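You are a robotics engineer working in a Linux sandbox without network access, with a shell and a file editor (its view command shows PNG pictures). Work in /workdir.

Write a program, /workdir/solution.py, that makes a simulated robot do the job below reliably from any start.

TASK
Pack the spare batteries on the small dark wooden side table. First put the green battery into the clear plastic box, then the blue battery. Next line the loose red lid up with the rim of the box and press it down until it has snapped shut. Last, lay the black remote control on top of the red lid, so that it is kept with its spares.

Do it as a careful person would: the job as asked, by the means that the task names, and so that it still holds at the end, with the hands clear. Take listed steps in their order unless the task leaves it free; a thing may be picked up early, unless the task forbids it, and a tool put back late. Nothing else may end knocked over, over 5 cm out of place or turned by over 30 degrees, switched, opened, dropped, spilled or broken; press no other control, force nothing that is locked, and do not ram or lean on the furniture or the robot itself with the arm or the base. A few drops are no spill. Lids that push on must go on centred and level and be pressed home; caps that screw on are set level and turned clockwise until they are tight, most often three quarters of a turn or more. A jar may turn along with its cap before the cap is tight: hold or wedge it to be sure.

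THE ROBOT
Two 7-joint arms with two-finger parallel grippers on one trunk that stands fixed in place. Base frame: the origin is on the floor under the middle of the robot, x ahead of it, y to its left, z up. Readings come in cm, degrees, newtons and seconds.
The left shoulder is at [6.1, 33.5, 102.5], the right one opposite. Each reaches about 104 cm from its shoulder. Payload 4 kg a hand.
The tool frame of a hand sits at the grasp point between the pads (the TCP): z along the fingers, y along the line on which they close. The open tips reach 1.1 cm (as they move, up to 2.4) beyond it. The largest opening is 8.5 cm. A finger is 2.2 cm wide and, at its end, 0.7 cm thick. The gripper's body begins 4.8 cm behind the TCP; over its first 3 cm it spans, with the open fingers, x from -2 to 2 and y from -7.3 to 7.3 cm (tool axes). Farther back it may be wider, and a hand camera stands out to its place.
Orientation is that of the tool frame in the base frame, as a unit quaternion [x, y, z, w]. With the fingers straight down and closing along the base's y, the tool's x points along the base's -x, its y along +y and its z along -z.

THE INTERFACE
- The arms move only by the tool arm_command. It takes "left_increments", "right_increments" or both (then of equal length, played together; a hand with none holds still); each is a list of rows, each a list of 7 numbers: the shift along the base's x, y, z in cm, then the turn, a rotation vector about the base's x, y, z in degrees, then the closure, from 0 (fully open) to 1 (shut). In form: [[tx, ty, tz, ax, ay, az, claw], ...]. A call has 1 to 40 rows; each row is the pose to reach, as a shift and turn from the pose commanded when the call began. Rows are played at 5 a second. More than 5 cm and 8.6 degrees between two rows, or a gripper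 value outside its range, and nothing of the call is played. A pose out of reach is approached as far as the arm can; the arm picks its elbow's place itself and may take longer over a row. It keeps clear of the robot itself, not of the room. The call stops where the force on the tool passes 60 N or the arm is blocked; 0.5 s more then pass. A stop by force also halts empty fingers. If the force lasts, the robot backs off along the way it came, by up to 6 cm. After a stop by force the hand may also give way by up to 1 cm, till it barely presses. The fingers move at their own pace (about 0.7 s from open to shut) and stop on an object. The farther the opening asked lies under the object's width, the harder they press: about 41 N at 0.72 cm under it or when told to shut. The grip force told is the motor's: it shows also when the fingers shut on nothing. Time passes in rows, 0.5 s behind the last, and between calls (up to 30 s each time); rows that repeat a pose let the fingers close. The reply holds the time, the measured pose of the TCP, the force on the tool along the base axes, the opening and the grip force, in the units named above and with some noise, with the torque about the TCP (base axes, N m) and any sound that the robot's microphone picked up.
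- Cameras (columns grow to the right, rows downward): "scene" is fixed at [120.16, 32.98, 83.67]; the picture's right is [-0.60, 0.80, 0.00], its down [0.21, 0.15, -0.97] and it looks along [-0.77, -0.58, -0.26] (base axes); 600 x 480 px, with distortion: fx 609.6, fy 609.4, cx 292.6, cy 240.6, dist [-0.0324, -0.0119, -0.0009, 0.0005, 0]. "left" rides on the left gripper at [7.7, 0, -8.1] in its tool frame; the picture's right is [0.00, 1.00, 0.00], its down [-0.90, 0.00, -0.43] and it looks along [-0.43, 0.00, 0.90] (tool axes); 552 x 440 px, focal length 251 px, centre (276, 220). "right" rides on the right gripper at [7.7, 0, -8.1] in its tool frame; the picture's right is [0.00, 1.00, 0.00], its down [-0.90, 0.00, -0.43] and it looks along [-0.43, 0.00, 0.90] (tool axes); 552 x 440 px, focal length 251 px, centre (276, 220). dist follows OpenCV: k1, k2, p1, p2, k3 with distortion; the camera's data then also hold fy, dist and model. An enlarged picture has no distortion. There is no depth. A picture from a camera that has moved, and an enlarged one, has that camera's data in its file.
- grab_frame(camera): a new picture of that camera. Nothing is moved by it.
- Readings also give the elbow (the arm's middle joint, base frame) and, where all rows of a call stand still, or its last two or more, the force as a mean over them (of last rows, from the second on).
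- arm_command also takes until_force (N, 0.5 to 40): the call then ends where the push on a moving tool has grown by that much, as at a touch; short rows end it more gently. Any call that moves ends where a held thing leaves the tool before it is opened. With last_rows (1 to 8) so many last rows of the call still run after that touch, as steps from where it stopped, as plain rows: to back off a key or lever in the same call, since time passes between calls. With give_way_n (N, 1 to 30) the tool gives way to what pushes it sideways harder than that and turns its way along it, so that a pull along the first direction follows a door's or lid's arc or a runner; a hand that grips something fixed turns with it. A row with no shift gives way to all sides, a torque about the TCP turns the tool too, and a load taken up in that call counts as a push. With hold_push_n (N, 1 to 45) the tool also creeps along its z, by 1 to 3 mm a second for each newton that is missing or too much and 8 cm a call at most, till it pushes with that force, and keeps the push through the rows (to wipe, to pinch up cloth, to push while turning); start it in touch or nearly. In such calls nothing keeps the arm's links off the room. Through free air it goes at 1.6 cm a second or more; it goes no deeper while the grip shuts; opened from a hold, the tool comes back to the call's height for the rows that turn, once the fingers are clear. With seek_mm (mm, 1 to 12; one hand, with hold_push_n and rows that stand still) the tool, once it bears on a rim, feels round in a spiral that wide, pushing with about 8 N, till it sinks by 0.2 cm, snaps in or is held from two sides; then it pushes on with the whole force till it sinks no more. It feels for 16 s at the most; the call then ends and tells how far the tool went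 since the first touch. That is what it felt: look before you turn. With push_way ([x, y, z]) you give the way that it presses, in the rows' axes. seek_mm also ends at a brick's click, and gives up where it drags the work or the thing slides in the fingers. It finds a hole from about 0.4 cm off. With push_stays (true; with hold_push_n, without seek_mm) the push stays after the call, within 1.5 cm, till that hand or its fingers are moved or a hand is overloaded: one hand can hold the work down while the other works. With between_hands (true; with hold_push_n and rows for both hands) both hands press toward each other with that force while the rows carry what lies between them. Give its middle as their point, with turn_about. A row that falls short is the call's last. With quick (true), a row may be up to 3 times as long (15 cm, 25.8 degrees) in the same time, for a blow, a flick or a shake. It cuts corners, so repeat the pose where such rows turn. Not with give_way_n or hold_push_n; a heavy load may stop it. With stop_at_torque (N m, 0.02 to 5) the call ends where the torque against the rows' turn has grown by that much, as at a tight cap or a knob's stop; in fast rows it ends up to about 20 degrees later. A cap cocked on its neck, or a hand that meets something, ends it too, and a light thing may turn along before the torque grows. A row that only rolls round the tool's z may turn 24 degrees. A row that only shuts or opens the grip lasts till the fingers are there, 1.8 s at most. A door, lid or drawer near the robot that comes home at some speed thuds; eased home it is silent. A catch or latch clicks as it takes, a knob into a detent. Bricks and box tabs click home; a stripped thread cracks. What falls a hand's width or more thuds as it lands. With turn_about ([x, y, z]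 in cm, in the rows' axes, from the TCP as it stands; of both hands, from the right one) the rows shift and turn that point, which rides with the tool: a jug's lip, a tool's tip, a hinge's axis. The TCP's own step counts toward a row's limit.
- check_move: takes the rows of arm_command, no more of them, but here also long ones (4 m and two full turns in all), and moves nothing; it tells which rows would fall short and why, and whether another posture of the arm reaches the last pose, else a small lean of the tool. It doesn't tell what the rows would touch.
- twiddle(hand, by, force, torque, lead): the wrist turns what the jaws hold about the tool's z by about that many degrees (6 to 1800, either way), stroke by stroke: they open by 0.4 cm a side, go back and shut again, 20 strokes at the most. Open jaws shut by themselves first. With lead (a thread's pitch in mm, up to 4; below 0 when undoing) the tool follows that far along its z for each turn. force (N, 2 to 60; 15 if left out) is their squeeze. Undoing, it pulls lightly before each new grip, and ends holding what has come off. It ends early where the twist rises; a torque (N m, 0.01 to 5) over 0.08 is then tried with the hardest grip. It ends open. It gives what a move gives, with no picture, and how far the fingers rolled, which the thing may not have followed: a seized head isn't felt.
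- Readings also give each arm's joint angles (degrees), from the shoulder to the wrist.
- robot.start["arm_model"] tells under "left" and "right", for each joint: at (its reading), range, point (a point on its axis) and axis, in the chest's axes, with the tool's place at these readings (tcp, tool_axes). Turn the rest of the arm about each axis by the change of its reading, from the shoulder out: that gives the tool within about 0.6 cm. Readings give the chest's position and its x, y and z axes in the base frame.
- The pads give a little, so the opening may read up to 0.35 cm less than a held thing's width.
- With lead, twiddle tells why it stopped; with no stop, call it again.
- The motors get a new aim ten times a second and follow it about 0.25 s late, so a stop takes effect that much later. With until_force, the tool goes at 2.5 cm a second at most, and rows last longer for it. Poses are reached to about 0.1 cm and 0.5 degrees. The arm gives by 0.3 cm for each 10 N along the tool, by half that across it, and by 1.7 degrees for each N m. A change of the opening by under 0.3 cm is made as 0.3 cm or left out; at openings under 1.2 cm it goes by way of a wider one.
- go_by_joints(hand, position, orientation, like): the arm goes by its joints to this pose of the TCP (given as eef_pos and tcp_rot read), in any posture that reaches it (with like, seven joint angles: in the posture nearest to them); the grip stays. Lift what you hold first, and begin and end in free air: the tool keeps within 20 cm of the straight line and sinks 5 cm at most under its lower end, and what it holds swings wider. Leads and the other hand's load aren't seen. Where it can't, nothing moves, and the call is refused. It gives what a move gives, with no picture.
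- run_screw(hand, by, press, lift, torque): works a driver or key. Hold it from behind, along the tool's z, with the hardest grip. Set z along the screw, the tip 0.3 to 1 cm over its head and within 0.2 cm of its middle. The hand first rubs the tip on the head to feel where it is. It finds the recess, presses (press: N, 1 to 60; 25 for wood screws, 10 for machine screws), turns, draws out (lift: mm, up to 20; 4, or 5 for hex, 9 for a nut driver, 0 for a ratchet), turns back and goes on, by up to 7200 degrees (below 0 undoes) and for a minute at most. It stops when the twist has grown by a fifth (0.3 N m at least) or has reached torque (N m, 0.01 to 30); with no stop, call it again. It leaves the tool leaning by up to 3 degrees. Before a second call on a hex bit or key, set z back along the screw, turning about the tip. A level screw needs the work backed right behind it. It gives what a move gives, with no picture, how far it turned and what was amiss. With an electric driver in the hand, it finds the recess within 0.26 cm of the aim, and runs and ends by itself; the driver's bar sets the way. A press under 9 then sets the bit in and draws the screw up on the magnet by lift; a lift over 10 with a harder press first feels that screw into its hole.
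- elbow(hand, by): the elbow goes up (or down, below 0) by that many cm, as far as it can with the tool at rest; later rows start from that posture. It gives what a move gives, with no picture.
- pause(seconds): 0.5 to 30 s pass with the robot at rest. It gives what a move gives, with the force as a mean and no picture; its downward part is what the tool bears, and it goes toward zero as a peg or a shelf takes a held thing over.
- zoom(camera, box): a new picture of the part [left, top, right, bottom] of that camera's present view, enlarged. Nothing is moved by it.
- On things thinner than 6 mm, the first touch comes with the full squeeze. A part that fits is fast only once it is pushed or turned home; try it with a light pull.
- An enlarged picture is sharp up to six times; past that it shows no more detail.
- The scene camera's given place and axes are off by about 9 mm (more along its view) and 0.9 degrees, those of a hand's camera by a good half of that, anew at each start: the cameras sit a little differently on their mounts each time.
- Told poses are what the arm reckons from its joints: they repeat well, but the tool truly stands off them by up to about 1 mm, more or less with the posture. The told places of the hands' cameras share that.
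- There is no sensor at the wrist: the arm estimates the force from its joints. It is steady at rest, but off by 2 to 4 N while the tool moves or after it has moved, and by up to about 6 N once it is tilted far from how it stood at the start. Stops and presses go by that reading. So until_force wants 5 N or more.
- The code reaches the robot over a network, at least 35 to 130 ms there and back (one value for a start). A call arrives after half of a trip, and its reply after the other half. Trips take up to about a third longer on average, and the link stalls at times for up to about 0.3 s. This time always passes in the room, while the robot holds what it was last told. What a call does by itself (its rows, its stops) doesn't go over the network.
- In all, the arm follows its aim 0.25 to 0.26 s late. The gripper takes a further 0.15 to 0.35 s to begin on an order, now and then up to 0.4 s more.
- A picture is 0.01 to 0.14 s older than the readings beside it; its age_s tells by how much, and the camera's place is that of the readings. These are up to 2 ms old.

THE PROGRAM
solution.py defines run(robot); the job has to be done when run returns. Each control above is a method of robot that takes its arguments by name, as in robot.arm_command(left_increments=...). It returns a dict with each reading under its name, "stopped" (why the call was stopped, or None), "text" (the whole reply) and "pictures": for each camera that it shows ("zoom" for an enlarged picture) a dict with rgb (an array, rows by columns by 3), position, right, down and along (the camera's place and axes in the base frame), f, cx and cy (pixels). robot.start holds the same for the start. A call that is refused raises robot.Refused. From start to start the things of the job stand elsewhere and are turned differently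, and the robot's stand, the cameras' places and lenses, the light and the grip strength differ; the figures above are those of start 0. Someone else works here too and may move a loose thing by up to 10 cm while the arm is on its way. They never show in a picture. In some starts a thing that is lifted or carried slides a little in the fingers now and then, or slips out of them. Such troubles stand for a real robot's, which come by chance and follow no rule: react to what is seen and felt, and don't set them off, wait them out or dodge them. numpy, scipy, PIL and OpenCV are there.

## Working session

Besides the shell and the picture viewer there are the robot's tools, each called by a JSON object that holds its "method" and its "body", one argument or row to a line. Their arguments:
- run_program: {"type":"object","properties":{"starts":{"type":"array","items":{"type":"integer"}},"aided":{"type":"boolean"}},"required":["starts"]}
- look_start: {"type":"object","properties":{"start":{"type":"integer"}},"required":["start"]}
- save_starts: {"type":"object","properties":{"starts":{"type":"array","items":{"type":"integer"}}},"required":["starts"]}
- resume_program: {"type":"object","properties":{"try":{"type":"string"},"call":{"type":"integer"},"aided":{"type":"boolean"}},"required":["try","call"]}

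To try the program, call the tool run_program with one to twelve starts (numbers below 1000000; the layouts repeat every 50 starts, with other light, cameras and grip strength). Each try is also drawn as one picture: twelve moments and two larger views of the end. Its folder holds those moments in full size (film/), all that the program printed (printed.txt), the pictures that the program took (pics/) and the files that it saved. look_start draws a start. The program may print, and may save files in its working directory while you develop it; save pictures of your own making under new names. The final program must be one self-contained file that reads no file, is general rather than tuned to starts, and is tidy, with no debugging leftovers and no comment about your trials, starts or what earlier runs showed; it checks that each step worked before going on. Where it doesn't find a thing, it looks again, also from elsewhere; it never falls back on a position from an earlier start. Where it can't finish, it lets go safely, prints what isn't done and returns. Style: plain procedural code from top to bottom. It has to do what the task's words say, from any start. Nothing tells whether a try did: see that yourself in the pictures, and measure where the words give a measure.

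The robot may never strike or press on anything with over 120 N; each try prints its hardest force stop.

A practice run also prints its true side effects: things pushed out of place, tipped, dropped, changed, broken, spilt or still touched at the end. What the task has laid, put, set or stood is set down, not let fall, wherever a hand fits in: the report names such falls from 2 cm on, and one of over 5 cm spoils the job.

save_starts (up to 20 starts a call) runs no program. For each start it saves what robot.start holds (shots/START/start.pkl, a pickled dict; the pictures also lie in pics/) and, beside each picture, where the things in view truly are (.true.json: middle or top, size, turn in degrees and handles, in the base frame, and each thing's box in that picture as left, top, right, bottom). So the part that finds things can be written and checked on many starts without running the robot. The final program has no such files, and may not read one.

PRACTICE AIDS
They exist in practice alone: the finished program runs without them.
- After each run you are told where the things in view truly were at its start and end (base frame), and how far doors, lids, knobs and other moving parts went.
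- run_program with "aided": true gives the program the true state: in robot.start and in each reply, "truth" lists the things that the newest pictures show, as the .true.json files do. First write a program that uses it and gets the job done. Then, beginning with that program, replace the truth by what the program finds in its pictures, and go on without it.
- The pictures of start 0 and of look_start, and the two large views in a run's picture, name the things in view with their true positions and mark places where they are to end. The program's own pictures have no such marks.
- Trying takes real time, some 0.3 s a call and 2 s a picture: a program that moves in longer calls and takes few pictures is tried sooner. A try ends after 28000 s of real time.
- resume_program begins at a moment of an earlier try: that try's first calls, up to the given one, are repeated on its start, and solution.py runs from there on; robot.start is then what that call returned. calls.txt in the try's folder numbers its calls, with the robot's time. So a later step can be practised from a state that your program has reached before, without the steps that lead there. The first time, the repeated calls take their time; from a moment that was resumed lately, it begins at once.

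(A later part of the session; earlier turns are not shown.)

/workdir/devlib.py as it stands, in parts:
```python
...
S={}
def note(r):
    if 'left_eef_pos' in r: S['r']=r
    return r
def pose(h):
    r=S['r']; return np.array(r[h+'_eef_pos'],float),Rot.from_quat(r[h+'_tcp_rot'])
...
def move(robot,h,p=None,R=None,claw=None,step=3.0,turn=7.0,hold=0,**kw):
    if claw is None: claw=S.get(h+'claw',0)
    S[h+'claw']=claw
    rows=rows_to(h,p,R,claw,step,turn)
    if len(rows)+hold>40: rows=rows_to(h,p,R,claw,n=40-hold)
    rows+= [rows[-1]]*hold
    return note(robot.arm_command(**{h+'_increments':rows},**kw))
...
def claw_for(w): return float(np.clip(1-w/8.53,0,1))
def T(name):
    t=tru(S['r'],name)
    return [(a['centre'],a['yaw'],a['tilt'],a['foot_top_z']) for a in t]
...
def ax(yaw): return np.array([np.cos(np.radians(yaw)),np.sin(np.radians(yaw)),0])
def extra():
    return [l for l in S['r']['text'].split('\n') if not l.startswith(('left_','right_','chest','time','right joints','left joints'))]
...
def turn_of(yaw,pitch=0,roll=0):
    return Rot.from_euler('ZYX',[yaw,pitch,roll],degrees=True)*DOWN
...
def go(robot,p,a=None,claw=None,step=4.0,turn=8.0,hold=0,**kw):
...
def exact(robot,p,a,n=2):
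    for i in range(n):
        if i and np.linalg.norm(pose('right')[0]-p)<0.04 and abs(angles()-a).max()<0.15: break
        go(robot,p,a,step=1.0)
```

```bash
cd /workdir; for s in 4 7; do echo == $s; cut -c1-230 runs/013_start$s/res.txt | head -n 30; done;  cut -c1-230 runs/013_start17/res.txt | head -n 5; cat runs/013_start27/res.txt | cut -c1-200
```

```text
== 4
[{'name': 'lid', 'centre': [52.7, -15.0, 48.8], 'size': [17.0, 9.8, 1.7], 'yaw': -90.0, 'tilt': 0, 'foot_top_z': [48.0, 49.7]}]
shut t 9.3 [ 48.61 -15.    51.75] F [-0.2, -0.1, 0.2] w 1.19 | lid [52.9, -15.0, 48.9] -90.0 0 [48.0, 49.7] | box [70.4, -15.5, 50.0] -101.0 0 []
up t 10.7 [ 48.6  -15.04  59.33] F [0.5, -0.4, -0.5] w 1.19 | lid [52.9, -15.0, 56.4] -90.0 0 [55.6, 57.3] | box [70.4, -15.5, 50.0] -101.0 0 []
over t 17.9 [ 66.19 -14.66  57.19] F [0.0, -0.7, -0.6] w 1.19 | lid [70.4, -15.4, 54.3] -101.0 0 [53.4, 55.1] | box [70.4, -15.5, 50.0] -101.0 0 []
down t 19.8 [ 66.21 -14.66  56.38] F [0.2, -1.1, -0.5] w 1.19 | lid [70.4, -15.5, 53.5] -101.0 1 [52.5, 54.5] | box [70.4, -15.5, 50.0] -101.0 0 []
open t 21.1 [ 66.21 -14.66  56.33] F [-0.3, -0.8, -1.2] w 1.92 | lid [70.4, -15.4, 53.1] -101.0 0 [52.2, 53.9] | box [70.4, -15.5, 50.0] -101.0 0 []
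touch t 26.0 [ 70.49 -15.43  55.92] F [-0.5, -0.4, 1.0] w 0.0 | lid [70.5, -15.5, 53.1] -101.0 0 [52.2, 53.9] | box [70.4, -15.5, 50.0] -101.0 0 ['stopped in row 12 (right hand): the force on the tool changed by as much as was ask
press 20 t 28.6 [ 70.71 -15.41  55.85] F [-7.2, -1.4, 19.2] w 0.0 | lid [70.7, -15.4, 53.0] -101.0 0 [52.2, 53.9] | box [70.7, -15.4, 50.0] -101.0 0 []
back t 29.9 [ 70.35 -15.58  55.98] F [-0.5, -0.3, -0.4] w 0.0 | lid [70.5, -15.5, 53.1] -101.0 0 [52.2, 53.9] | box [70.5, -15.5, 50.0] -101.0 0 []
back t 30.6 [ 70.4  -15.39  56.99] F [-0.7, -0.4, -0.5] w 0.0 | lid [70.5, -15.5, 53.1] -101.0 0 [52.2, 53.9] | box [70.5, -15.5, 50.0] -101.0 0 []
touch t 33.7 [ 70.54 -15.41  55.93] F [0.3, -1.1, 0.6] w 0.0 | lid [70.5, -15.5, 53.1] -101.0 0 [52.2, 53.9] | box [70.5, -15.5, 50.0] -101.0 0 ['stopped in row 12 (right hand): the force on the tool changed by as much as was aske
press 30 t 36.3 [ 70.97 -15.35  55.73] F [-7.7, -1.4, 28.5] w 0.0 | lid [71.0, -15.4, 52.9] -101.0 0 [52.1, 53.8] | box [71.0, -15.4, 50.0] -101.0 0 ['heard: snap']
back t 37.5 [ 70.84 -15.41  55.77] F [1.3, 0.3, 5.1] w 0.0 | lid [70.8, -15.5, 52.9] -101.0 0 [52.1, 53.8] | box [70.8, -15.5, 50.0] -101.0 0 []
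back t 39.0 [ 70.12 -15.58  56.46] F [0.4, -0.6, 0.4] w 0.0 | lid [70.2, -15.6, 52.9] -101.0 0 [52.1, 53.8] | box [70.2, -15.6, 50.0] -101.0 0 []
touch t 41.3 [ 70.26 -15.52  55.81] F [-0.3, 0.6, -0.1] w 0.0 | lid [70.4, -15.6, 52.9] -101.0 0 [52.1, 53.8] | box [70.4, -15.6, 50.0] -101.0 0 ['stopped in row 9 (right hand): the force on the tool changed by as much as was aske
press 38 t 43.9 [ 70.98 -15.34  55.73] F [-10.4, -2.9, 36.9] w 0.0 | lid [71.1, -15.4, 52.9] -101.0 0 [52.1, 53.8] | box [71.1, -15.4, 50.0] -101.0 0 []
back t 45.1 [ 70.97 -15.34  55.76] F [1.7, 0.6, 13.5] w 0.0 | lid [71.1, -15.4, 52.9] -101.0 0 [52.1, 53.8] | box [71.1, -15.4, 50.0] -101.0 0 []
back t 46.6 [ 69.62 -15.74  55.81] F [0.2, 0.2, 0.7] w 0.0 | lid [69.8, -15.7, 52.9] -101.0 0 [52.1, 53.8] | box [69.8, -15.7, 50.0] -101.0 0 []
touch t 48.0 [ 69.76 -15.65  55.79] F [-0.7, 0.2, 2.3] w 0.0 | lid [70.0, -15.7, 52.9] -101.0 0 [52.1, 53.8] | box [70.0, -15.7, 50.0] -101.0 0 ['stopped in row 4 (right hand): the force on the tool changed by as much as was asked
press 45 t 50.5 [ 70.56 -15.44  55.72] F [-13.9, -3.5, 45.1] w 0.0 | lid [70.8, -15.5, 52.9] -101.0 0 [52.1, 53.8] | box [70.8, -15.5, 50.0] -101.0 0 []
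back t 51.7 [ 70.55 -15.44  55.74] F [-0.7, 0.4, 20.5] w 0.0 | lid [70.8, -15.5, 52.9] -101.0 0 [52.1, 53.8] | box [70.8, -15.5, 50.0] -101.0 0 []
back t 52.5 [ 69.85 -15.74  55.78] F [1.8, 1.4, 5.5] w 0.0 | lid [70.0, -15.7, 52.9] -101.0 0 [52.1, 53.8] | box [70.0, -15.7, 50.0] -101.0 0 []
touch t 53.8 [ 69.81 -15.76  55.8 ] F [-0.7, 0.5, 2.2] w 0.0 | lid [70.0, -15.7, 52.9] -101.0 0 [52.1, 53.8] | box [70.0, -15.7, 50.0] -101.0 0 ['stopped in row 4 (right hand): the force on the tool changed by as much as was asked
 t 54.8 [ 70.44 -15.45  60.01] F [0.2, -0.4, -0.6] w 0.0 | lid [70.0, -15.7, 52.9] -101.0 0 [52.1, 53.8] | box [70.0, -15.7, 50.0] -101.0 0 []
== 7
[{'name': 'lid', 'centre': [54.5, -19.6, 48.3], 'size': [17.0, 9.8, 1.7], 'yaw': -90.0, 'tilt': 4, 'foot_top_z': [47.0, 49.7]}]
touch t 15.8 [ 50.54 -19.61  51.26] F [-1.4, 0.8, 1.6] w 2.44 | lid [54.5, -19.6, 48.3] -90.0 4 [47.0, 49.7] | box [69.0, -19.5, 50.0] -90.0 0 ['stopped in row 15 (right hand): the force on the tool changed by as much as was asked
shut t 20.0 [ 50.56 -19.61  51.55] F [-0.4, 0.4, 1.1] w 0.91 | lid [54.9, -19.4, 49.0] -87.0 12 [46.9, 51.2] | box [69.0, -19.5, 50.0] -90.0 0 ['stopped in row 1 (right hand): the held thing left the tool; the commanded pose is no
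up t 21.4 [ 50.56 -19.57  58.86] F [-0.4, 0.4, 0.2] w 0.91 | lid [54.9, -19.8, 48.3] -90.0 4 [46.9, 49.7] | box [69.0, -19.5, 50.0] -90.0 0 []
over t 31.3 [ 77.07 -19.27  57.19] F [-1.2, 0.8, -1.5] w 0.91 | lid [54.9, -19.8, 48.3] -90.0 4 [46.9, 49.7] | box [69.0, -19.5, 50.0] -90.0 0 ['right hand out of reach, approached as far as the arm can: row 1 (row 1: joint 4 at i
down t 33.0 [ 77.2 -19.3  57. ] F [-1.8, 1.5, -0.4] w 0.91 | lid [54.9, -19.8, 48.3] -90.0 4 [46.9, 49.7] | box [69.0, -19.5, 50.0] -90.0 0 ['right hand out of reach, approached as far as the arm can: row 4 (row 4: joint 4 at its 
open t 34.4 [ 77.03 -19.35  57.12] F [-0.8, 1.2, -1.3] w 1.92 | lid [54.9, -19.8, 48.3] -90.0 4 [46.9, 49.7] | box [69.0, -19.5, 50.0] -90.0 0 []
touch t 40.5 [ 68.89 -19.34  54.91] F [-0.5, 0.5, -0.3] w 0.0 | lid [54.9, -19.8, 48.3] -90.0 4 [46.9, 49.7] | box [69.0, -19.5, 50.0] -90.0 0 []
press 20 t 43.1 [ 69.08 -19.28  49.83] F [-7.0, 0.0, 13.5] w 0.0 | lid [54.9, -19.8, 48.3] -90.0 4 [46.9, 49.7] | box [69.0, -19.5, 50.0] -90.0 0 []
back t 44.3 [ 68.91 -19.37  50.55] F [-1.7, 1.7, 0.2] w 0.0 | lid [54.9, -19.8, 48.3] -90.0 4 [46.9, 49.7] | box [68.8, -19.5, 50.0] -90.0 0 []
back t 45.5 [ 68.97 -19.47  56.93] F [-1.6, 0.6, 0.5] w 0.0 | lid [54.9, -19.8, 48.3] -90.0 4 [46.9, 49.7] | box [68.8, -19.5, 50.0] -90.0 0 []
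touch t 48.7 [ 69.   -19.5   54.99] F [-1.0, -0.1, -0.1] w 0.0 | lid [54.9, -19.8, 48.3] -90.0 4 [46.9, 49.7] | box [68.8, -19.5, 50.0] -90.0 0 []
press 30 t 51.3 [ 69.26 -19.51  49.85] F [-6.3, -0.2, 14.0] w 0.0 | lid [54.9, -19.8, 48.3] -90.0 4 [46.9, 49.7] | box [69.2, -19.4, 50.0] -90.0 0 []
back t 52.5 [ 68.97 -19.57  50.53] F [-0.9, 1.1, 0.9] w 0.0 | lid [54.9, -19.8, 48.3] -90.0 4 [46.9, 49.7] | box [68.9, -19.4, 50.0] -90.0 0 []
back t 53.6 [ 69.07 -19.48  57.04] F [-0.1, -0.2, 0.4] w 0.0 | lid [54.9, -19.8, 48.3] -90.0 4 [46.9, 49.7] | box [68.9, -19.4, 50.0] -90.0 0 []
touch t 57.1 [ 69.   -19.49  54.98] F [-0.7, 0.5, 0.6] w 0.0 | lid [54.9, -19.8, 48.3] -90.0 4 [46.9, 49.7] | box [68.9, -19.4, 50.0] -90.0 0 []
press 38 t 59.7 [ 69.29 -19.47  49.84] F [-3.5, 0.7, 13.9] w 0.0 | lid [54.9, -19.8, 48.3] -90.0 4 [46.9, 49.7] | box [69.2, -19.4, 50.0] -90.0 0 []
back t 61.0 [ 68.96 -19.52  50.47] F [-1.2, 0.7, 0.6] w 0.0 | lid [54.9, -19.8, 48.3] -90.0 4 [46.9, 49.7] | box [68.9, -19.4, 50.0] -90.0 0 []
back t 62.2 [ 68.99 -19.55  57.  ] F [-0.6, 0.8, 0.1] w 0.0 | lid [54.9, -19.8, 48.3] -90.0 4 [46.9, 49.7] | box [68.9, -19.4, 50.0] -90.0 0 []
touch t 65.6 [ 68.97 -19.44  54.95] F [-0.6, 1.0, 0.0] w 0.0 | lid [54.9, -19.8, 48.3] -90.0 4 [46.9, 49.7] | box [68.9, -19.4, 50.0] -90.0 0 []
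press 45 t 68.2 [ 69.23 -19.38  49.83] F [-6.4, 1.1, 14.9] w 0.0 | lid [54.9, -19.8, 48.3] -90.0 4 [46.9, 49.7] | box [69.1, -19.3, 50.0] -90.0 0 []
back t 69.4 [ 68.96 -19.46  50.49] F [0.1, 0.6, -1.2] w 0.0 | lid [54.9, -19.8, 48.3] -90.0 4 [46.9, 49.7] | box [68.9, -19.4, 50.0] -90.0 0 []
back t 70.6 [ 68.99 -19.55  56.99] F [-0.7, 1.2, -0.5] w 0.0 | lid [54.9, -19.8, 48.3] -90.0 4 [46.9, 49.7] | box [68.9, -19.4, 50.0] -90.0 0 []
touch t 74.0 [ 69.02 -19.5   55.05] F [-0.7, 0.7, 0.3] w 0.0 | lid [54.9, -19.8, 48.3] -90.0 4 [46.9, 49.7] | box [68.9, -19.4, 50.0] -90.0 0 []
 t 75.0 [ 68.94 -19.52  59.99] F [-0.9, 0.3, 0.0] w 0.0 | lid [54.9, -19.8, 48.3] -90.0 4 [46.9, 49.7] | box [68.9, -19.4, 50.0] -90.0 0 []
[{'name': 'lid', 'centre': [54.5, -20.5, 48.3], 'size': [17.0, 9.8, 1.7], 'yaw': -90.0, 'tilt': 4, 'foot_top_z': [46.9, 49.7]}]
touch t 15.2 [ 50.44 -20.5   51.28] F [0.4, 0.8, 1.1] w 2.37 | lid [54.5, -20.5, 48.3] -90.0 4 [46.9, 49.7] | box [74.8, -22.9, 50.0] 3.0 0 ['stopped in row 13 (right hand): the force on the tool changed by as much as was asked; t
shut t 19.2 [ 50.42 -20.52  51.37] F [0.4, -0.1, -0.1] w 0.32 | lid [54.3, -20.4, 49.4] -90.0 17 [46.9, 51.8] | box [74.8, -22.9, 50.0] 3.0 0 []
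up t 20.5 [ 50.42 -20.49  58.94] F [-0.4, 0.7, 0.2] w 0.99 | lid [54.5, -20.4, 48.3] -90.0 4 [46.9, 49.7] | box [74.8, -22.9, 50.0] 3.0 0 []
over t 29.3 [ 77.15 -18.9   57.25] F [-0.5, 0.0, -0.1] w 0.99 | lid [54.5, -20.4, 48.3] -90.0 4 [46.9, 49.7] | box [74.8, -22.9, 50.0] 3.0 0 ['right hand out of reach, approached as far as the arm can: row 1 (row 1: joint 4 at its
[{'name': 'lid', 'centre': [54.5, -19.2, 48.8], 'size': [17.0, 9.8, 1.7], 'yaw': -90.0, 'tilt': 0, 'foot_top_z': [48.0, 49.7]}]
shut t 15.0 [ 50.45 -19.24  51.77] F [-2.4, 2.3, 1.2] w 1.19 | lid [54.7, -19.2, 48.8] -90.0 0 [48.0, 49.7] | box [69.0, -19.2, 50.0] -90.0 0 []
up t 16.4 [ 50.36 -19.12  59.32] F [-0.7, 2.7, -1.5] w 1.19 | lid [54.6, -19.1, 56.4] -90.0 0 [55.6, 57.2] | box [69.0, -19.2, 50.0] -90.0 0 []
```

View /workdir/runs/013_start27/film.png

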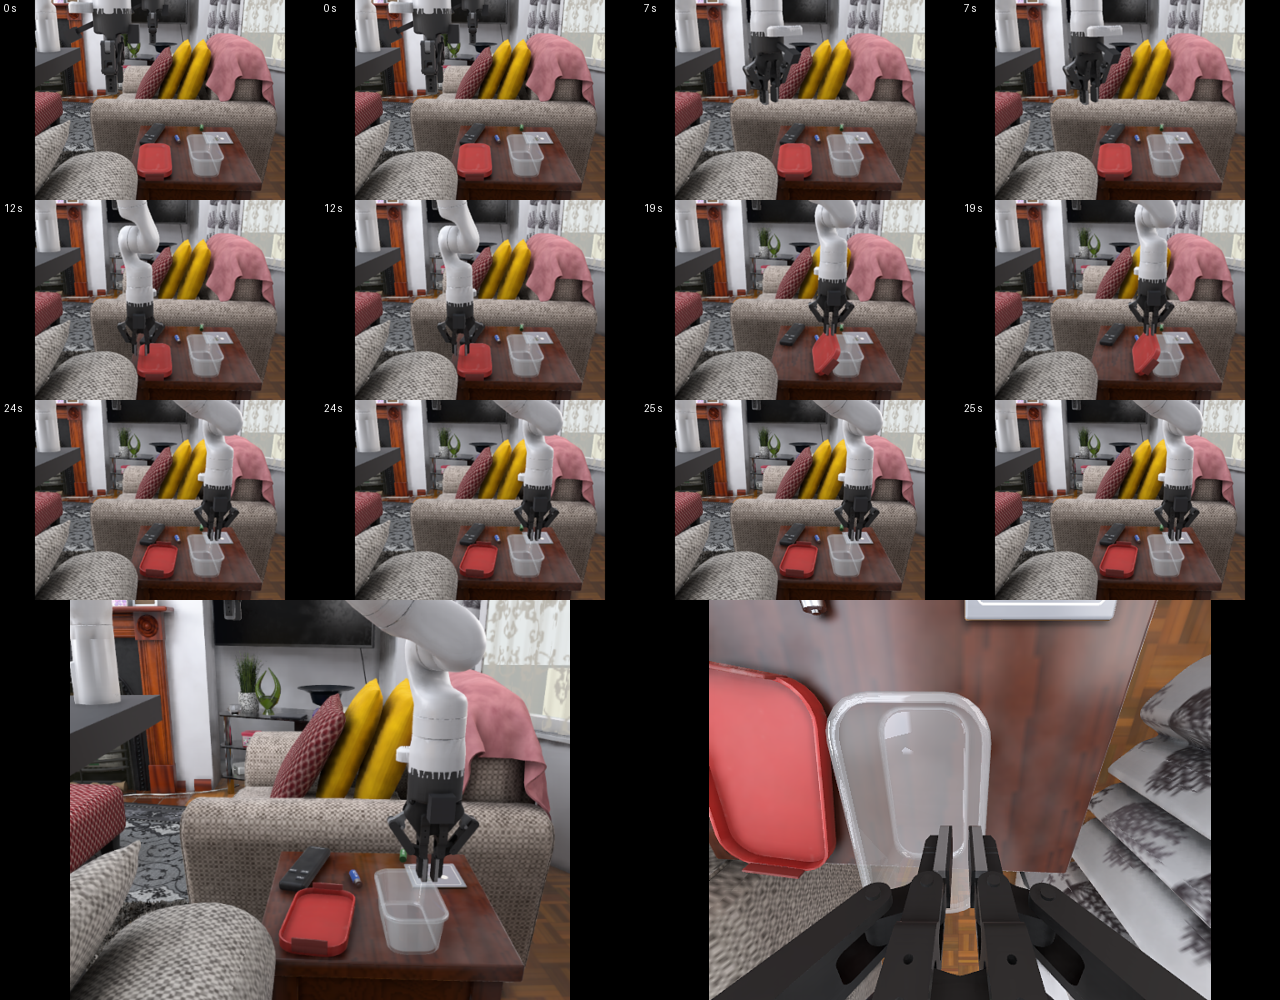

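```bash
cd /workdir; ls runs/013_start27 runs/013_start27/film; cat runs/013_start27/calls.txt; python3 - <<'EOF'
import cv2,glob
f=sorted(glob.glob('/workdir/runs/013_start27/film/*'));print(f[-3:])
im=cv2.imread('/workdir/runs/013_start27/film.png')[600:1000,700:900]
cv2.imwrite('/workdir/pics/z.png',cv2.resize(im,None,fx=3,fy=3,interpolation=cv2.INTER_CUBIC))
EOF
cat > exp.py <<'EOF'
import sys
def lidnow():
    l=T('lid')
    if not l: return None
    return l[0]
def st(tag):
    r=S['r']; p=pose('right')[0]; l=lidnow()
    print(tag,'t',r['time'],p,'w',r['right_width'],'gf',r['right_finger_force'],'lid',l and (np.round(np.array(l[0])-p,2),l[1:]),[e[:80] for e in extra()])
def run(robot):
    sys.stdout=open('res.txt','w')
    note(robot.start); h='right'
    move(robot,'left',[38,30,93],step=5)
    L=np.array(T('lid')[0][0])*[1,1,0]
    go(robot,L+[0,0,66],[270,0,0],1)
    tilted=lidnow()[2]>2
    for trial,(pit,rol,dz) in enumerate([(4,0,0.05),(4,3,0.05),(4,0,0.12),(0,0,0.03),(4,3,0.12)] if tilted else [(0,0,0.08),(0,3,0.08),(0,0,0.08),(0,3,0.08)]):
        robot.grab_frame(camera='right'); go(robot,pose(h)[0])
        l=lidnow()
        if l is None: break
        L=np.array(l[0])*[1,1,0]; yaw=l[1]%180+180; u=ax(yaw+90)
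        if l[2]<2: pit=0
        a=[yaw,pit,0]; tip=lambda a:turn_of(*a).apply([0,0,2.4])
        go(robot,L+[0,0,50.5]-tip(a),a,1)
        go(robot,L+[0,0,48]-tip(a),a,step=0.15,until_force=5); z=(pose(h)[0]+tip(a))[2]; print('floor',z,'trial',pit,rol,dz)
        go(robot,pose(h)[0]+[0,0,1.5])
        a=[yaw,pit,rol]; g=L-4.05*u+[0,0,z+dz+0.01*rol]-tip(a)
        go(robot,g+[0,0,1],a,claw_for(2.4)); exact(robot,g,a); st('at')
        go(robot,g,a,claw=claw_for(0.9)); st('shut')
        go(robot,g+[0,0,3],a,step=1); st('up')
        if 1.1<S['r']['right_width']<1.3:
            for k in range(3):
                go(robot,g+[0,0,7],step=2); go(robot,g+[1,6,7],step=2);  go(robot,g+[0,0,3],step=2); st('carry')
                if S['r']['right_width']<1.1: break
        go(robot,g+[0,0,0.05],step=1); go(robot,g+[0,0,0.05],claw=claw_for(2.2)); go(robot,g+[0,0,6]); st('put')
    sys.stdout.flush()
EOF
cat devlib.py exp.py > solution.py
```

```text
runs/013_start27:
calls.txt
film
film.png
pics
printed.txt
res.txt
solution.py

runs/013_start27/film:
00_0s.png
01_0s.png
02_7s.png
03_7s.png
04_12s.png
05_12s.png
06_19s.png
07_19s.png
08_24s.png
09_24s.png
10_25s.png
11_25s.png
1 2.7 s arm_command
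2 6.7 s arm_command
3 10.7 s arm_command
4 12.1 s arm_command
5 13.0 s arm_command
6 13.8 s arm_command
7 15.0 s arm_command
8 16.4 s arm_command
9 18.6 s arm_command
10 19.6 s arm_command
11 20.3 s arm_command
12 21.1 s arm_command
13 23.2 s arm_command
14 24.0 s arm_command
15 24.9 s arm_command
['/workdir/runs/013_start27/film/09_24s.png', '/workdir/runs/013_start27/film/10_25s.png', '/workdir/runs/013_start27/film/11_25s.png']
```

View /workdir/pics/z.png

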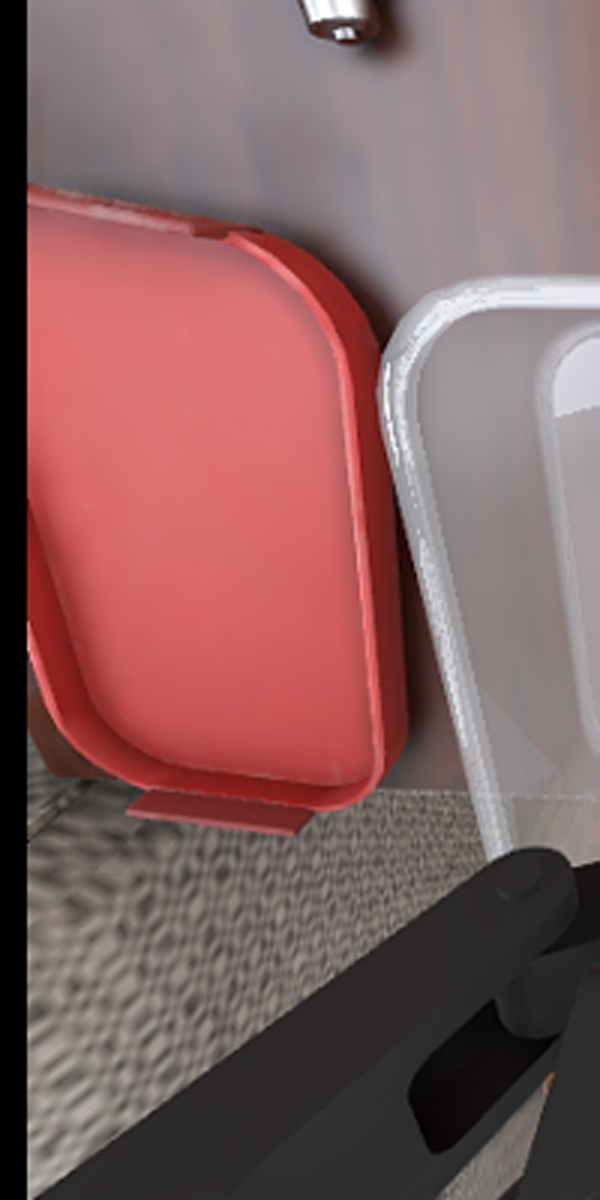

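{"method": "run_program", "body": {
  "starts": [27,7,17],
  "aided": true
}}

```text
start 27: the program ran to its end; ended at 99 s after 79 calls; force stops 0; side effects: none; picture: runs/014_start27/film.png
truly, at the start (base frame, cm): rechargeable battery middle [72.8, 6.4, 47.7], turned 169.0 degrees; food box middle [69.0, -19.2, 50.0], turned -90.0 degrees; rechargeable battery middle [62.6, -4.2, 47.7], turned 9.0 degrees; disc player remote middle [53.8, 0.1, 47.9], turned 162.0 degrees; lid middle [54.5, -19.2, 48.8], turned -90.0 degrees; disc player remote stop button middle [51.5, -3.6, 49.0], slid to -0.0 (shut 0.0, open 0.2); disc player remote play button middle [53.6, -4.2, 49.0], slid to -0.0 (shut 0.0, open 0.2); disc player remote eject button middle [52.9, -6.5, 49.0], slid to -0.0 (shut 0.0, open 0.2); grey cushion middle [22.1, -48.0, 52.3]; coaster middle [77.0, -2.2, 47.2], turned -90.0 degrees
truly, at the end (base frame, cm): rechargeable battery middle [72.8, 6.4, 47.7], turned 169.0 degrees; food box middle [69.0, -19.2, 50.0], turned -90.0 degrees; rechargeable battery middle [62.8, -3.9, 47.7], turned 14.0 degrees; disc player remote middle [53.8, 0.2, 47.9], turned 163.0 degrees; lid middle [58.6, -12.1, 49.4], turned -86.0 degrees; disc player remote eject button middle [52.9, -6.4, 49.0], slid to -0.0 (shut 0.0, open 0.2); disc player remote play button middle [53.6, -4.1, 49.0], slid to -0.0 (shut 0.0, open 0.2); disc player remote stop button middle [51.5, -3.4, 49.0], slid to -0.0 (shut 0.0, open 0.2); coaster middle [77.0, -2.2, 47.2], turned -90.0 degrees; grey cushion middle [22.1, -48.0, 52.3]
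truly, parts that move: disc player remote stop button slides from 0 (shut) to 2 (open) mm: -0 at the start, -0 to -0 on the way, -0 at the end; disc player remote play button slides from 0 (shut) to 2 (open) mm: -0 at the start, -0 to -0 on the way, -0 at the end; disc player remote eject button slides from 0 (shut) to 2 (open) mm: -0 at the start, -0 to -0 on the way, -0 at the end

start 7: the program ran to its end; ended at 138 s after 104 calls; force stops 0; side effects: none; picture: runs/014_start7/film.png
truly, at the start (base frame, cm): rechargeable battery middle [61.4, -1.6, 47.7], turned 91.0 degrees; food box middle [69.0, -19.5, 50.0], turned -90.0 degrees; rechargeable battery middle [58.5, -8.0, 47.7], turned -77.0 degrees; disc player remote middle [58.6, 4.2, 47.9], turned 90.0 degrees; lid middle [54.5, -19.6, 48.3], turned -90.0 degrees; disc player remote stop button middle [54.4, 5.3, 49.0], slid to -0.0 (shut 0.0, open 0.2); disc player remote play button middle [54.4, 3.1, 49.0], slid to -0.0 (shut 0.0, open 0.2); disc player remote eject button middle [52.0, 3.1, 49.0], slid to -0.0 (shut 0.0, open 0.2); coaster middle [77.0, -2.5, 47.2], turned -90.0 degrees; grey cushion middle [22.1, -48.0, 52.3]
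truly, at the end (base frame, cm): rechargeable battery middle [61.4, -1.6, 47.7], turned 91.0 degrees; food box middle [69.0, -19.5, 50.0], turned -90.0 degrees; rechargeable battery middle [58.5, -8.0, 47.7], turned -77.0 degrees; disc player remote middle [58.6, 4.2, 47.9], turned 90.0 degrees; lid middle [56.2, -19.8, 48.3], turned -93.0 degrees; disc player remote eject button middle [52.0, 3.1, 49.0], slid to -0.0 (shut 0.0, open 0.2); disc player remote play button middle [54.4, 3.1, 49.0], slid to -0.0 (shut 0.0, open 0.2); disc player remote stop button middle [54.4, 5.3, 49.0], slid to -0.0 (shut 0.0, open 0.2); coaster middle [77.0, -2.5, 47.2], turned -90.0 degrees; grey cushion middle [22.1, -48.0, 52.3]
truly, parts that move: disc player remote stop button slides from 0 (shut) to 2 (open) mm: -0 at the start, -0 to -0 on the way, -0 at the end; disc player remote play button slides from 0 (shut) to 2 (open) mm: -0 at the start, -0 to -0 on the way, -0 at the end; disc player remote eject button slides from 0 (shut) to 2 (open) mm: -0 at the start, -0 to -0 on the way, -0 at the end

start 17: the program ran to its end; ended at 122 s after 95 calls; force stops 0; side effects: none; picture: runs/014_start17/film.png
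truly, at the start (base frame, cm): rechargeable battery middle [68.5, 4.8, 47.7], turned 37.0 degrees; food box middle [74.8, -22.9, 50.0], turned 3.0 degrees; rechargeable battery middle [66.4, -13.0, 47.7], turned 148.0 degrees; disc player remote middle [56.3, -2.1, 47.9], turned -57.0 degrees; lid middle [54.5, -20.5, 48.3], turned -90.0 degrees; disc player remote eject button middle [61.3, 2.4, 49.0], slid to -0.0 (shut 0.0, open 0.2); disc player remote play button middle [59.2, 1.1, 49.0], slid to -0.0 (shut 0.0, open 0.2); disc player remote stop button middle [60.4, -0.8, 49.0], slid to -0.0 (shut 0.0, open 0.2)
truly, at the end (base frame, cm): rechargeable battery middle [68.5, 4.8, 47.7], turned 37.0 degrees; food box middle [74.8, -22.9, 50.0], turned 3.0 degrees; rechargeable battery middle [66.4, -13.0, 47.7], turned 148.0 degrees; disc player remote middle [56.3, -2.1, 47.9], turned -57.0 degrees; lid middle [57.3, -19.9, 48.3], turned -90.0 degrees; disc player remote stop button middle [60.4, -0.8, 49.0], slid to -0.0 (shut 0.0, open 0.2); disc player remote play button middle [59.2, 1.1, 49.0], slid to -0.0 (shut 0.0, open 0.2); disc player remote eject button middle [61.3, 2.4, 49.0], slid to -0.0 (shut 0.0, open 0.2); coaster middle [77.0, -3.4, 47.2], turned -90.0 degrees; grey cushion middle [22.1, -48.0, 52.3]
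truly, parts that move: disc player remote eject button slides from 0 (shut) to 2 (open) mm: -0 at the start, -0 to -0 on the way, -0 at the end; disc player remote play button slides from 0 (shut) to 2 (open) mm: -0 at the start, -0 to -0 on the way, -0 at the end; disc player remote stop button slides from 0 (shut) to 2 (open) mm: -0 at the start, -0 to -0 on the way, -0 at the end
```

```bash
cd /workdir; for s in 27 7 17; do echo == $s; cut -c1-190 runs/014_start$s/res.txt | sed 's/array//; s/np.float64//g' ; done
```

```text
== 27
floor 49.28 trial 0 0 0.08
at t 19.3 [ 50.37 -19.23  51.74] w 2.41 gf 0.0 lid (([ 4.13,  0.03, -2.94]), (-90.0, 0, [48.0, 49.7])) []
shut t 20.5 [ 50.48 -19.16  51.76] w 1.19 gf 15.5 lid (([ 4.32, -0.04, -2.86]), (-90.0, 0, [48.0, 49.7])) []
up t 21.9 [ 50.43 -19.21  54.84] w 1.19 gf 16.1 lid (([ 4.27, -0.09, -2.84]), (-90.0, 1, [51.1, 52.9])) []
carry t 25.7 [ 50.39 -19.18  54.7 ] w 1.19 gf 15.6 lid (([ 4.31, -0.02, -2.9 ]), (-90.0, 1, [50.9, 52.7])) []
carry t 29.6 [ 50.49 -19.25  54.71] w 1.19 gf 15.9 lid (([ 4.31, -0.05, -2.91]), (-90.0, 1, [50.9, 52.8])) []
carry t 33.4 [ 50.41 -19.17  54.82] w 1.19 gf 15.9 lid (([ 4.29, -0.03, -2.92]), (-90.0, 1, [51.0, 52.8])) []
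put t 37.1 [ 50.4  -19.16  57.78] w 2.23 gf 0.1 lid (([ 4.3 , -0.14, -8.98]), (-90.0, 0, [48.0, 49.7])) []
floor 49.27 trial 0 3 0.08
at t 45.6 [ 50.55 -19.35  51.7 ] w 2.41 gf 0.1 lid (([ 4.15,  0.05, -2.9 ]), (-90.0, 0, [48.0, 49.7])) []
shut t 46.9 [ 50.51 -19.32  51.79] w 1.19 gf 15.7 lid (([ 4.39,  0.02, -2.99]), (-90.0, 0, [48.0, 49.7])) []
up t 48.0 [ 50.59 -19.31  54.82] w 1.19 gf 15.4 lid (([ 4.41,  0.11, -2.92]), (-90.0, 0, [51.0, 52.8])) []
carry t 51.6 [ 50.65 -19.22  54.86] w 0.5 gf 0.0 lid (([ 4.55,  1.92, -5.96]), (-90.0, 1, [48.0, 49.8])) ['stopped in row 4 (right hand): the held thing left the tool; the commanded pos
put t 55.0 [ 50.42 -19.4   57.73] w 2.2 gf 0.0 lid (([ 5.38,  2.2 , -8.93]), (-89.0, 0, [48.0, 49.7])) []
floor 49.28 trial 0 0 0.08
at t 62.9 [ 51.87 -17.25  51.81] w 2.41 gf 0.0 lid (([ 3.93,  0.05, -3.01]), (-89.0, 0, [48.0, 49.7])) []
shut t 64.2 [ 51.66 -17.36  51.72] w 1.19 gf 15.1 lid (([ 4.34,  0.16, -2.82]), (-89.0, 0, [48.0, 49.7])) []
up t 65.5 [ 51.78 -17.19  54.74] w 1.19 gf 16.0 lid (([ 4.32,  0.09, -2.84]), (-89.0, 0, [51.0, 52.8])) []
carry t 69.5 [ 51.78 -17.26  54.81] w 1.19 gf 16.8 lid (([ 4.22,  0.16, -3.01]), (-89.0, 1, [50.8, 52.8])) []
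carry t 73.2 [ 51.77 -17.29  54.8 ] w 1.19 gf 15.6 lid (([ 4.23,  0.09, -3.  ]), (-89.0, 1, [50.8, 52.7])) []
carry t 77.0 [ 51.75 -17.25  54.8 ] w 1.19 gf 16.0 lid (([ 4.25,  0.15, -3.  ]), (-89.0, 1, [50.8, 52.7])) []
put t 80.4 [ 51.66 -17.27  57.8 ] w 2.23 gf 0.0 lid (([ 4.34,  0.07, -9.  ]), (-89.0, 0, [48.0, 49.7])) []
floor 49.28 trial 0 3 0.08
at t 89.3 [ 51.82 -17.25  51.81] w 2.41 gf 0.1 lid (([ 4.28,  0.05, -3.01]), (-89.0, 0, [48.0, 49.7])) []
shut t 90.6 [ 51.87 -17.26  51.8 ] w 1.19 gf 14.4 lid (([ 4.43,  0.16, -3.  ]), (-89.0, 0, [48.0, 49.7])) []
up t 91.8 [ 51.84 -17.25  54.83] w 1.19 gf 14.5 lid (([ 4.36,  0.25, -2.93]), (-89.0, 1, [50.9, 52.8])) []
carry t 95.4 [ 51.79 -17.31  54.82] w 0.94 gf 0.1 lid (([ 6.21,  4.91, -5.52]), (-89.0, 10, [47.6, 50.9])) []
put t 98.8 [ 51.81 -17.3   57.75] w 2.2 gf 0.1 lid (([ 6.79,  5.2 , -8.35]), (-86.0, 5, [47.8, 51.0])) []
== 7
floor 48.83584627937642 trial 4 0 0.05
at t 20.2 [ 50.42 -19.78  51.3 ] w 2.39 gf 0.0 lid (([ 4.08,  0.18, -3.  ]), (-90.0, 4, [47.0, 49.7])) []
shut t 21.6 [ 50.48 -19.71  51.29] w 1.2 gf 17.3 lid (([ 4.22,  0.21, -2.99]), (-90.0, 4, [46.9, 49.7])) []
up t 22.8 [ 50.43 -19.84  54.22] w 1.2 gf 17.3 lid (([ 4.17,  0.14, -2.92]), (-90.0, 3, [49.9, 52.6])) []
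carry t 26.8 [ 50.44 -19.74  54.23] w 1.2 gf 17.5 lid (([ 4.16,  0.14, -2.93]), (-90.0, 3, [50.0, 52.6])) []
carry t 30.8 [ 50.42 -19.78  54.29] w 1.2 gf 17.1 lid (([ 4.18,  0.18, -2.89]), (-90.0, 3, [50.0, 52.7])) []
carry t 34.6 [ 50.45 -19.78  54.25] w 1.2 gf 17.7 lid (([ 4.15,  0.18, -2.95]), (-90.0, 3, [50.0, 52.7])) []
put t 38.2 [ 50.45 -19.76  57.28] w 2.24 gf 0.0 lid (([ 4.15,  0.06, -8.98]), (-90.0, 4, [46.9, 49.7])) []
floor 48.845846279376424 trial 4 3 0.05
at t 47.9 [ 50.4  -19.89  51.35] w 2.39 gf 0.0 lid (([ 4.2 ,  0.19, -3.05]), (-90.0, 4, [46.9, 49.7])) []
shut t 49.2 [ 50.42 -19.9   51.35] w 1.2 gf 17.3 lid (([ 4.28,  0.2 , -3.05]), (-90.0, 4, [46.9, 49.7])) []
up t 50.4 [ 50.4  -19.86  54.32] w 1.2 gf 17.5 lid (([ 4.3 ,  0.16, -3.02]), (-90.0, 4, [49.9, 52.7])) []
carry t 54.3 [ 50.37 -19.87  54.33] w 1.2 gf 17.5 lid (([ 4.33,  0.17, -3.03]), (-90.0, 4, [49.9, 52.6])) []
carry t 58.1 [ 50.46 -19.97  54.32] w 1.2 gf 17.3 lid (([ 4.34,  0.17, -3.02]), (-90.0, 4, [49.9, 52.7])) []
carry t 62.0 [ 50.38 -19.88  54.26] w 1.2 gf 17.5 lid (([ 4.32,  0.18, -3.06]), (-90.0, 4, [49.9, 52.6])) []
put t 65.5 [ 50.41 -19.87  57.44] w 2.24 gf 0.0 lid (([ 4.39,  0.17, -9.14]), (-90.0, 4, [46.9, 49.7])) []
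floor 48.805846279376425 trial 4 0 0.12
at t 75.3 [ 50.76 -19.87  51.35] w 2.39 gf 0.0 lid (([ 4.04,  0.17, -3.05]), (-90.0, 4, [46.9, 49.7])) []
shut t 76.6 [ 50.77 -19.87  51.32] w 1.2 gf 17.2 lid (([ 4.23,  0.17, -3.02]), (-90.0, 4, [46.9, 49.7])) []
up t 78.0 [ 50.79 -19.89  54.3 ] w 1.2 gf 17.4 lid (([ 4.21,  0.09, -3.  ]), (-90.0, 4, [49.9, 52.7])) []
carry t 82.3 [ 50.76 -19.87  54.3 ] w 1.2 gf 17.5 lid (([ 4.14,  0.07, -3.  ]), (-90.0, 4, [49.9, 52.7])) []
carry t 86.4 [ 50.74 -19.88  54.38] w 1.2 gf 17.2 lid (([ 4.16,  0.18, -2.98]), (-90.0, 4, [50.0, 52.7])) []
carry t 90.2 [ 50.76 -19.89  54.28] w 1.2 gf 17.3 lid (([ 4.14,  0.19, -2.98]), (-90.0, 4, [49.9, 52.7])) []
put t 93.8 [ 50.76 -19.87  57.37] w 2.24 gf 0.1 lid (([ 4.24,  0.17, -9.07]), (-90.0, 4, [46.9, 49.7])) []
floor 48.89 trial 0 0 0.03
at t 103.3 [ 51.06 -19.61  51.3 ] w 2.39 gf 0.6 lid (([ 4.04, -0.09, -3.  ]), (-91.0, 4, [46.9, 49.7])) []
shut t 104.6 [ 50.9  -19.78  51.31] w 1.2 gf 17.4 lid (([ 4.2 , -0.02, -3.01]), (-90.0, 4, [46.9, 49.7])) []
up t 106.0 [ 50.89 -19.67  54.3 ] w 1.2 gf 17.7 lid (([ 4.21, -0.03, -3.  ]), (-90.0, 4, [49.9, 52.7])) []
carry t 110.2 [ 50.95 -19.76  54.32] w 1.2 gf 18.0 lid (([ 4.15,  0.06, -3.02]), (-90.0, 4, [49.9, 52.7])) []
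carry t 114.2 [ 50.9  -19.68  54.31] w 1.2 gf 17.3 lid (([ 4.2 , -0.02, -3.01]), (-90.0, 4, [49.9, 52.7])) []
carry t 118.3 [ 50.96 -19.8   54.32] w 1.2 gf 17.7 lid (([ 4.14,  0.  , -3.02]), (-90.0, 4, [49.9, 52.7])) []
put t 121.8 [ 50.9  -19.74  57.39] w 2.24 gf 0.0 lid (([ 4.2 ,  0.14, -9.09]), (-90.0, 4, [46.9, 49.7])) []
floor 48.845846279376424 trial 4 3 0.12
at t 131.6 [ 50.9  -19.7   51.41] w 2.39 gf 0.1 lid (([ 4.2 ,  0.1 , -3.11]), (-90.0, 4, [47.0, 49.7])) []
shut t 132.9 [ 50.94 -19.84  51.47] w 0.99 gf 0.0 lid (([ 4.36,  0.24, -2.97]), (-90.0, 5, [46.8, 50.1])) []
up t 134.1 [ 50.87 -19.73  54.36] w 0.99 gf 0.1 lid (([ 4.53,  0.13, -6.06]), (-90.0, 4, [47.0, 49.7])) []
put t 137.8 [ 50.82 -19.81  57.29] w 2.21 gf 0.1 lid (([ 5.38,  0.01, -8.99]), (-93.0, 4, [47.0, 49.7])) []
== 17
floor 48.805846279376425 trial 4 0 0.05
at t 20.0 [ 50.41 -20.72  51.26] w 2.39 gf 0.1 lid (([ 4.09,  0.22, -2.96]), (-90.0, 4, [46.9, 49.7])) []
shut t 21.3 [ 50.39 -20.67  51.24] w 1.2 gf 16.9 lid (([ 4.31,  0.17, -2.94]), (-90.0, 4, [46.9, 49.8])) []
up t 22.7 [ 50.57 -20.64  54.27] w 1.2 gf 17.1 lid (([ 4.23,  0.24, -2.97]), (-90.0, 4, [49.9, 52.8])) []
carry t 26.4 [ 50.44 -20.67  54.25] w 1.2 gf 17.6 lid (([ 4.26,  0.17, -2.95]), (-90.0, 4, [49.8, 52.8])) []
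carry t 30.3 [ 50.49 -20.78  54.22] w 1.2 gf 17.6 lid (([ 4.21,  0.18, -2.92]), (-90.0, 4, [49.8, 52.8])) []
carry t 34.2 [ 50.42 -20.72  54.24] w 1.2 gf 17.8 lid (([ 4.28,  0.22, -2.94]), (-90.0, 4, [49.8, 52.8])) []
put t 37.5 [ 50.42 -20.68  57.33] w 2.24 gf 0.0 lid (([ 4.28,  0.28, -9.03]), (-90.0, 4, [46.9, 49.7])) []
floor 48.805846279376425 trial 4 3 0.05
at t 47.1 [ 50.48 -20.55  51.27] w 2.39 gf 0.0 lid (([ 4.22,  0.15, -2.97]), (-90.0, 4, [46.9, 49.7])) []
shut t 48.3 [ 50.57 -20.53  51.29] w 1.2 gf 17.2 lid (([ 4.43,  0.13, -2.99]), (-90.0, 4, [46.9, 49.7])) []
up t 49.7 [ 50.48 -20.64  54.32] w 1.2 gf 17.0 lid (([ 4.32,  0.24, -3.02]), (-90.0, 4, [49.9, 52.8])) []
carry t 53.4 [ 50.52 -20.66  54.26] w 1.2 gf 17.2 lid (([ 4.38,  0.16, -2.96]), (-90.0, 4, [49.8, 52.8])) []
carry t 57.3 [ 50.58 -20.68  54.35] w 1.2 gf 17.3 lid (([ 4.32,  0.18, -2.95]), (-90.0, 4, [49.9, 52.9])) []
carry t 61.0 [ 50.44 -20.64  54.26] w 1.2 gf 17.6 lid (([ 4.36,  0.14, -2.96]), (-90.0, 4, [49.8, 52.8])) []
put t 64.5 [ 50.5  -20.56  57.27] w 2.24 gf 0.1 lid (([ 4.4 ,  0.16, -8.97]), (-90.0, 4, [46.9, 49.7])) []
floor 48.81584627937642 trial 4 0 0.12
at t 73.5 [ 50.84 -20.55  51.31] w 2.39 gf 0.0 lid (([ 4.06,  0.15, -3.01]), (-90.0, 4, [46.9, 49.7])) []
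shut t 74.8 [ 50.82 -20.6   51.36] w 1.2 gf 17.5 lid (([ 4.28,  0.2 , -2.96]), (-90.0, 4, [46.9, 49.9])) []
up t 76.0 [ 50.9  -20.57  54.35] w 1.2 gf 17.6 lid (([ 4.3 ,  0.17, -3.05]), (-90.0, 4, [49.9, 52.7])) []
carry t 79.7 [ 50.79 -20.62  54.28] w 1.2 gf 17.3 lid (([ 4.31,  0.22, -2.98]), (-90.0, 4, [49.9, 52.7])) []
carry t 83.6 [ 50.84 -20.65  54.26] w 1.2 gf 17.7 lid (([ 4.26,  0.15, -3.06]), (-90.0, 4, [49.8, 52.7])) []
carry t 87.5 [ 50.83 -20.58  54.27] w 1.2 gf 17.1 lid (([ 4.27,  0.18, -2.97]), (-90.0, 4, [49.9, 52.7])) []
put t 91.0 [ 50.92 -20.53  57.35] w 2.24 gf 0.1 lid (([ 4.18,  0.13, -9.05]), (-90.0, 4, [46.9, 49.7])) []
floor 48.88 trial 0 0 0.03
at t 100.8 [ 51.12 -20.42  51.34] w 2.39 gf 0.1 lid (([ 4.08,  0.02, -3.04]), (-90.0, 4, [46.9, 49.7])) []
shut t 102.2 [ 51.03 -20.41  51.32] w 1.2 gf 17.8 lid (([ 4.27,  0.11, -3.02]), (-90.0, 4, [46.9, 49.7])) []
up t 103.4 [ 51.01 -20.37  54.26] w 0.69 gf 0.1 lid (([ 4.59,  0.27, -5.96]), (-91.0, 4, [46.9, 49.7])) ['stopped in row 3 (right hand): the held thing left the tool; the commanded pose
put t 106.9 [ 50.83 -20.52  56.98] w 2.16 gf 0.0 lid (([ 5.47,  0.52, -8.68]), (-92.0, 4, [46.9, 49.7])) []
floor 48.82584627937642 trial 4 3 0.12
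at t 116.2 [ 52.18 -19.97  51.35] w 2.39 gf 0.1 lid (([ 4.12, -0.03, -3.05]), (-92.0, 4, [46.9, 49.7])) []
shut t 117.5 [ 52.13 -19.98  51.51] w 0.97 gf 0.1 lid (([ 4.67, -0.02, -3.01]), (-92.0, 5, [46.8, 50.1])) []
up t 118.6 [ 52.04 -20.05  54.22] w 0.99 gf 0.1 lid (([ 4.56,  0.15, -5.92]), (-91.0, 4, [46.9, 49.7])) []
put t 122.2 [ 52.17 -20.02  57.27] w 2.2 gf 0.1 lid (([ 5.13,  0.12, -8.97]), (-90.0, 4, [46.9, 49.7])) []
```

```bash
cd /workdir; cat > exp.py <<'EOF'
import sys
def near(name,p):
    l=T(name)
    return min(l,key=lambda a:np.linalg.norm(np.array(a[0])-p)) if l else None
def st(tag,name):
    r=S['r']; p=pose('right')[0]; l=near(name,p)
    print(tag,'t',r['time'],'z',p[2],'w',r['right_width'],'gf',r['right_finger_force'],l and (np.round(np.array(l[0])-p,1).tolist(),l[1:3]),[e[:70] for e in extra()])
def run(robot):
    sys.stdout=open('res.txt','w')
    note(robot.start); h='right'
    move(robot,'left',[38,30,93],step=5)
    go(robot,[58,-8,72],[180,0,0],0)
    for name,w,z,op in [('rechargeable battery',1.4,49.7,3),('disc player remote',4.8,49.5,7)]*2:
        go(robot,pose(h)[0]*[1,1,0]+[0,0,66]); robot.grab_frame(camera='right'); go(robot,pose(h)[0])
        l=near(name,np.array([50,-30,48]))
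        if not l: continue
        a=[(l[1]+90-120)%180+120,0,0]; g=np.array(l[0])*[1,1,0]+[0,0,z]
        go(robot,g+[0,0,12],a,claw_for(op)); go(robot,g,a,step=2); st('at',name)
        go(robot,g,a,claw_for(w-0.8)); st('shut',name)
        go(robot,g+[0,0,4],step=1); st('up',name)
        for k in range(3):
            for d in ([0,0,10],[1,-6,10],[0,0,4]):
                go(robot,g+d,step=2); st('carry',name)
        go(robot,g+[0,0,0.1],step=1,until_force=6); go(robot,pose(h)[0],claw=claw_for(op)); go(robot,g+[0,0,6]); st('put',name)
    sys.stdout.flush()
EOF
cat devlib.py exp.py > solution.py
```

```text
(no output)
```

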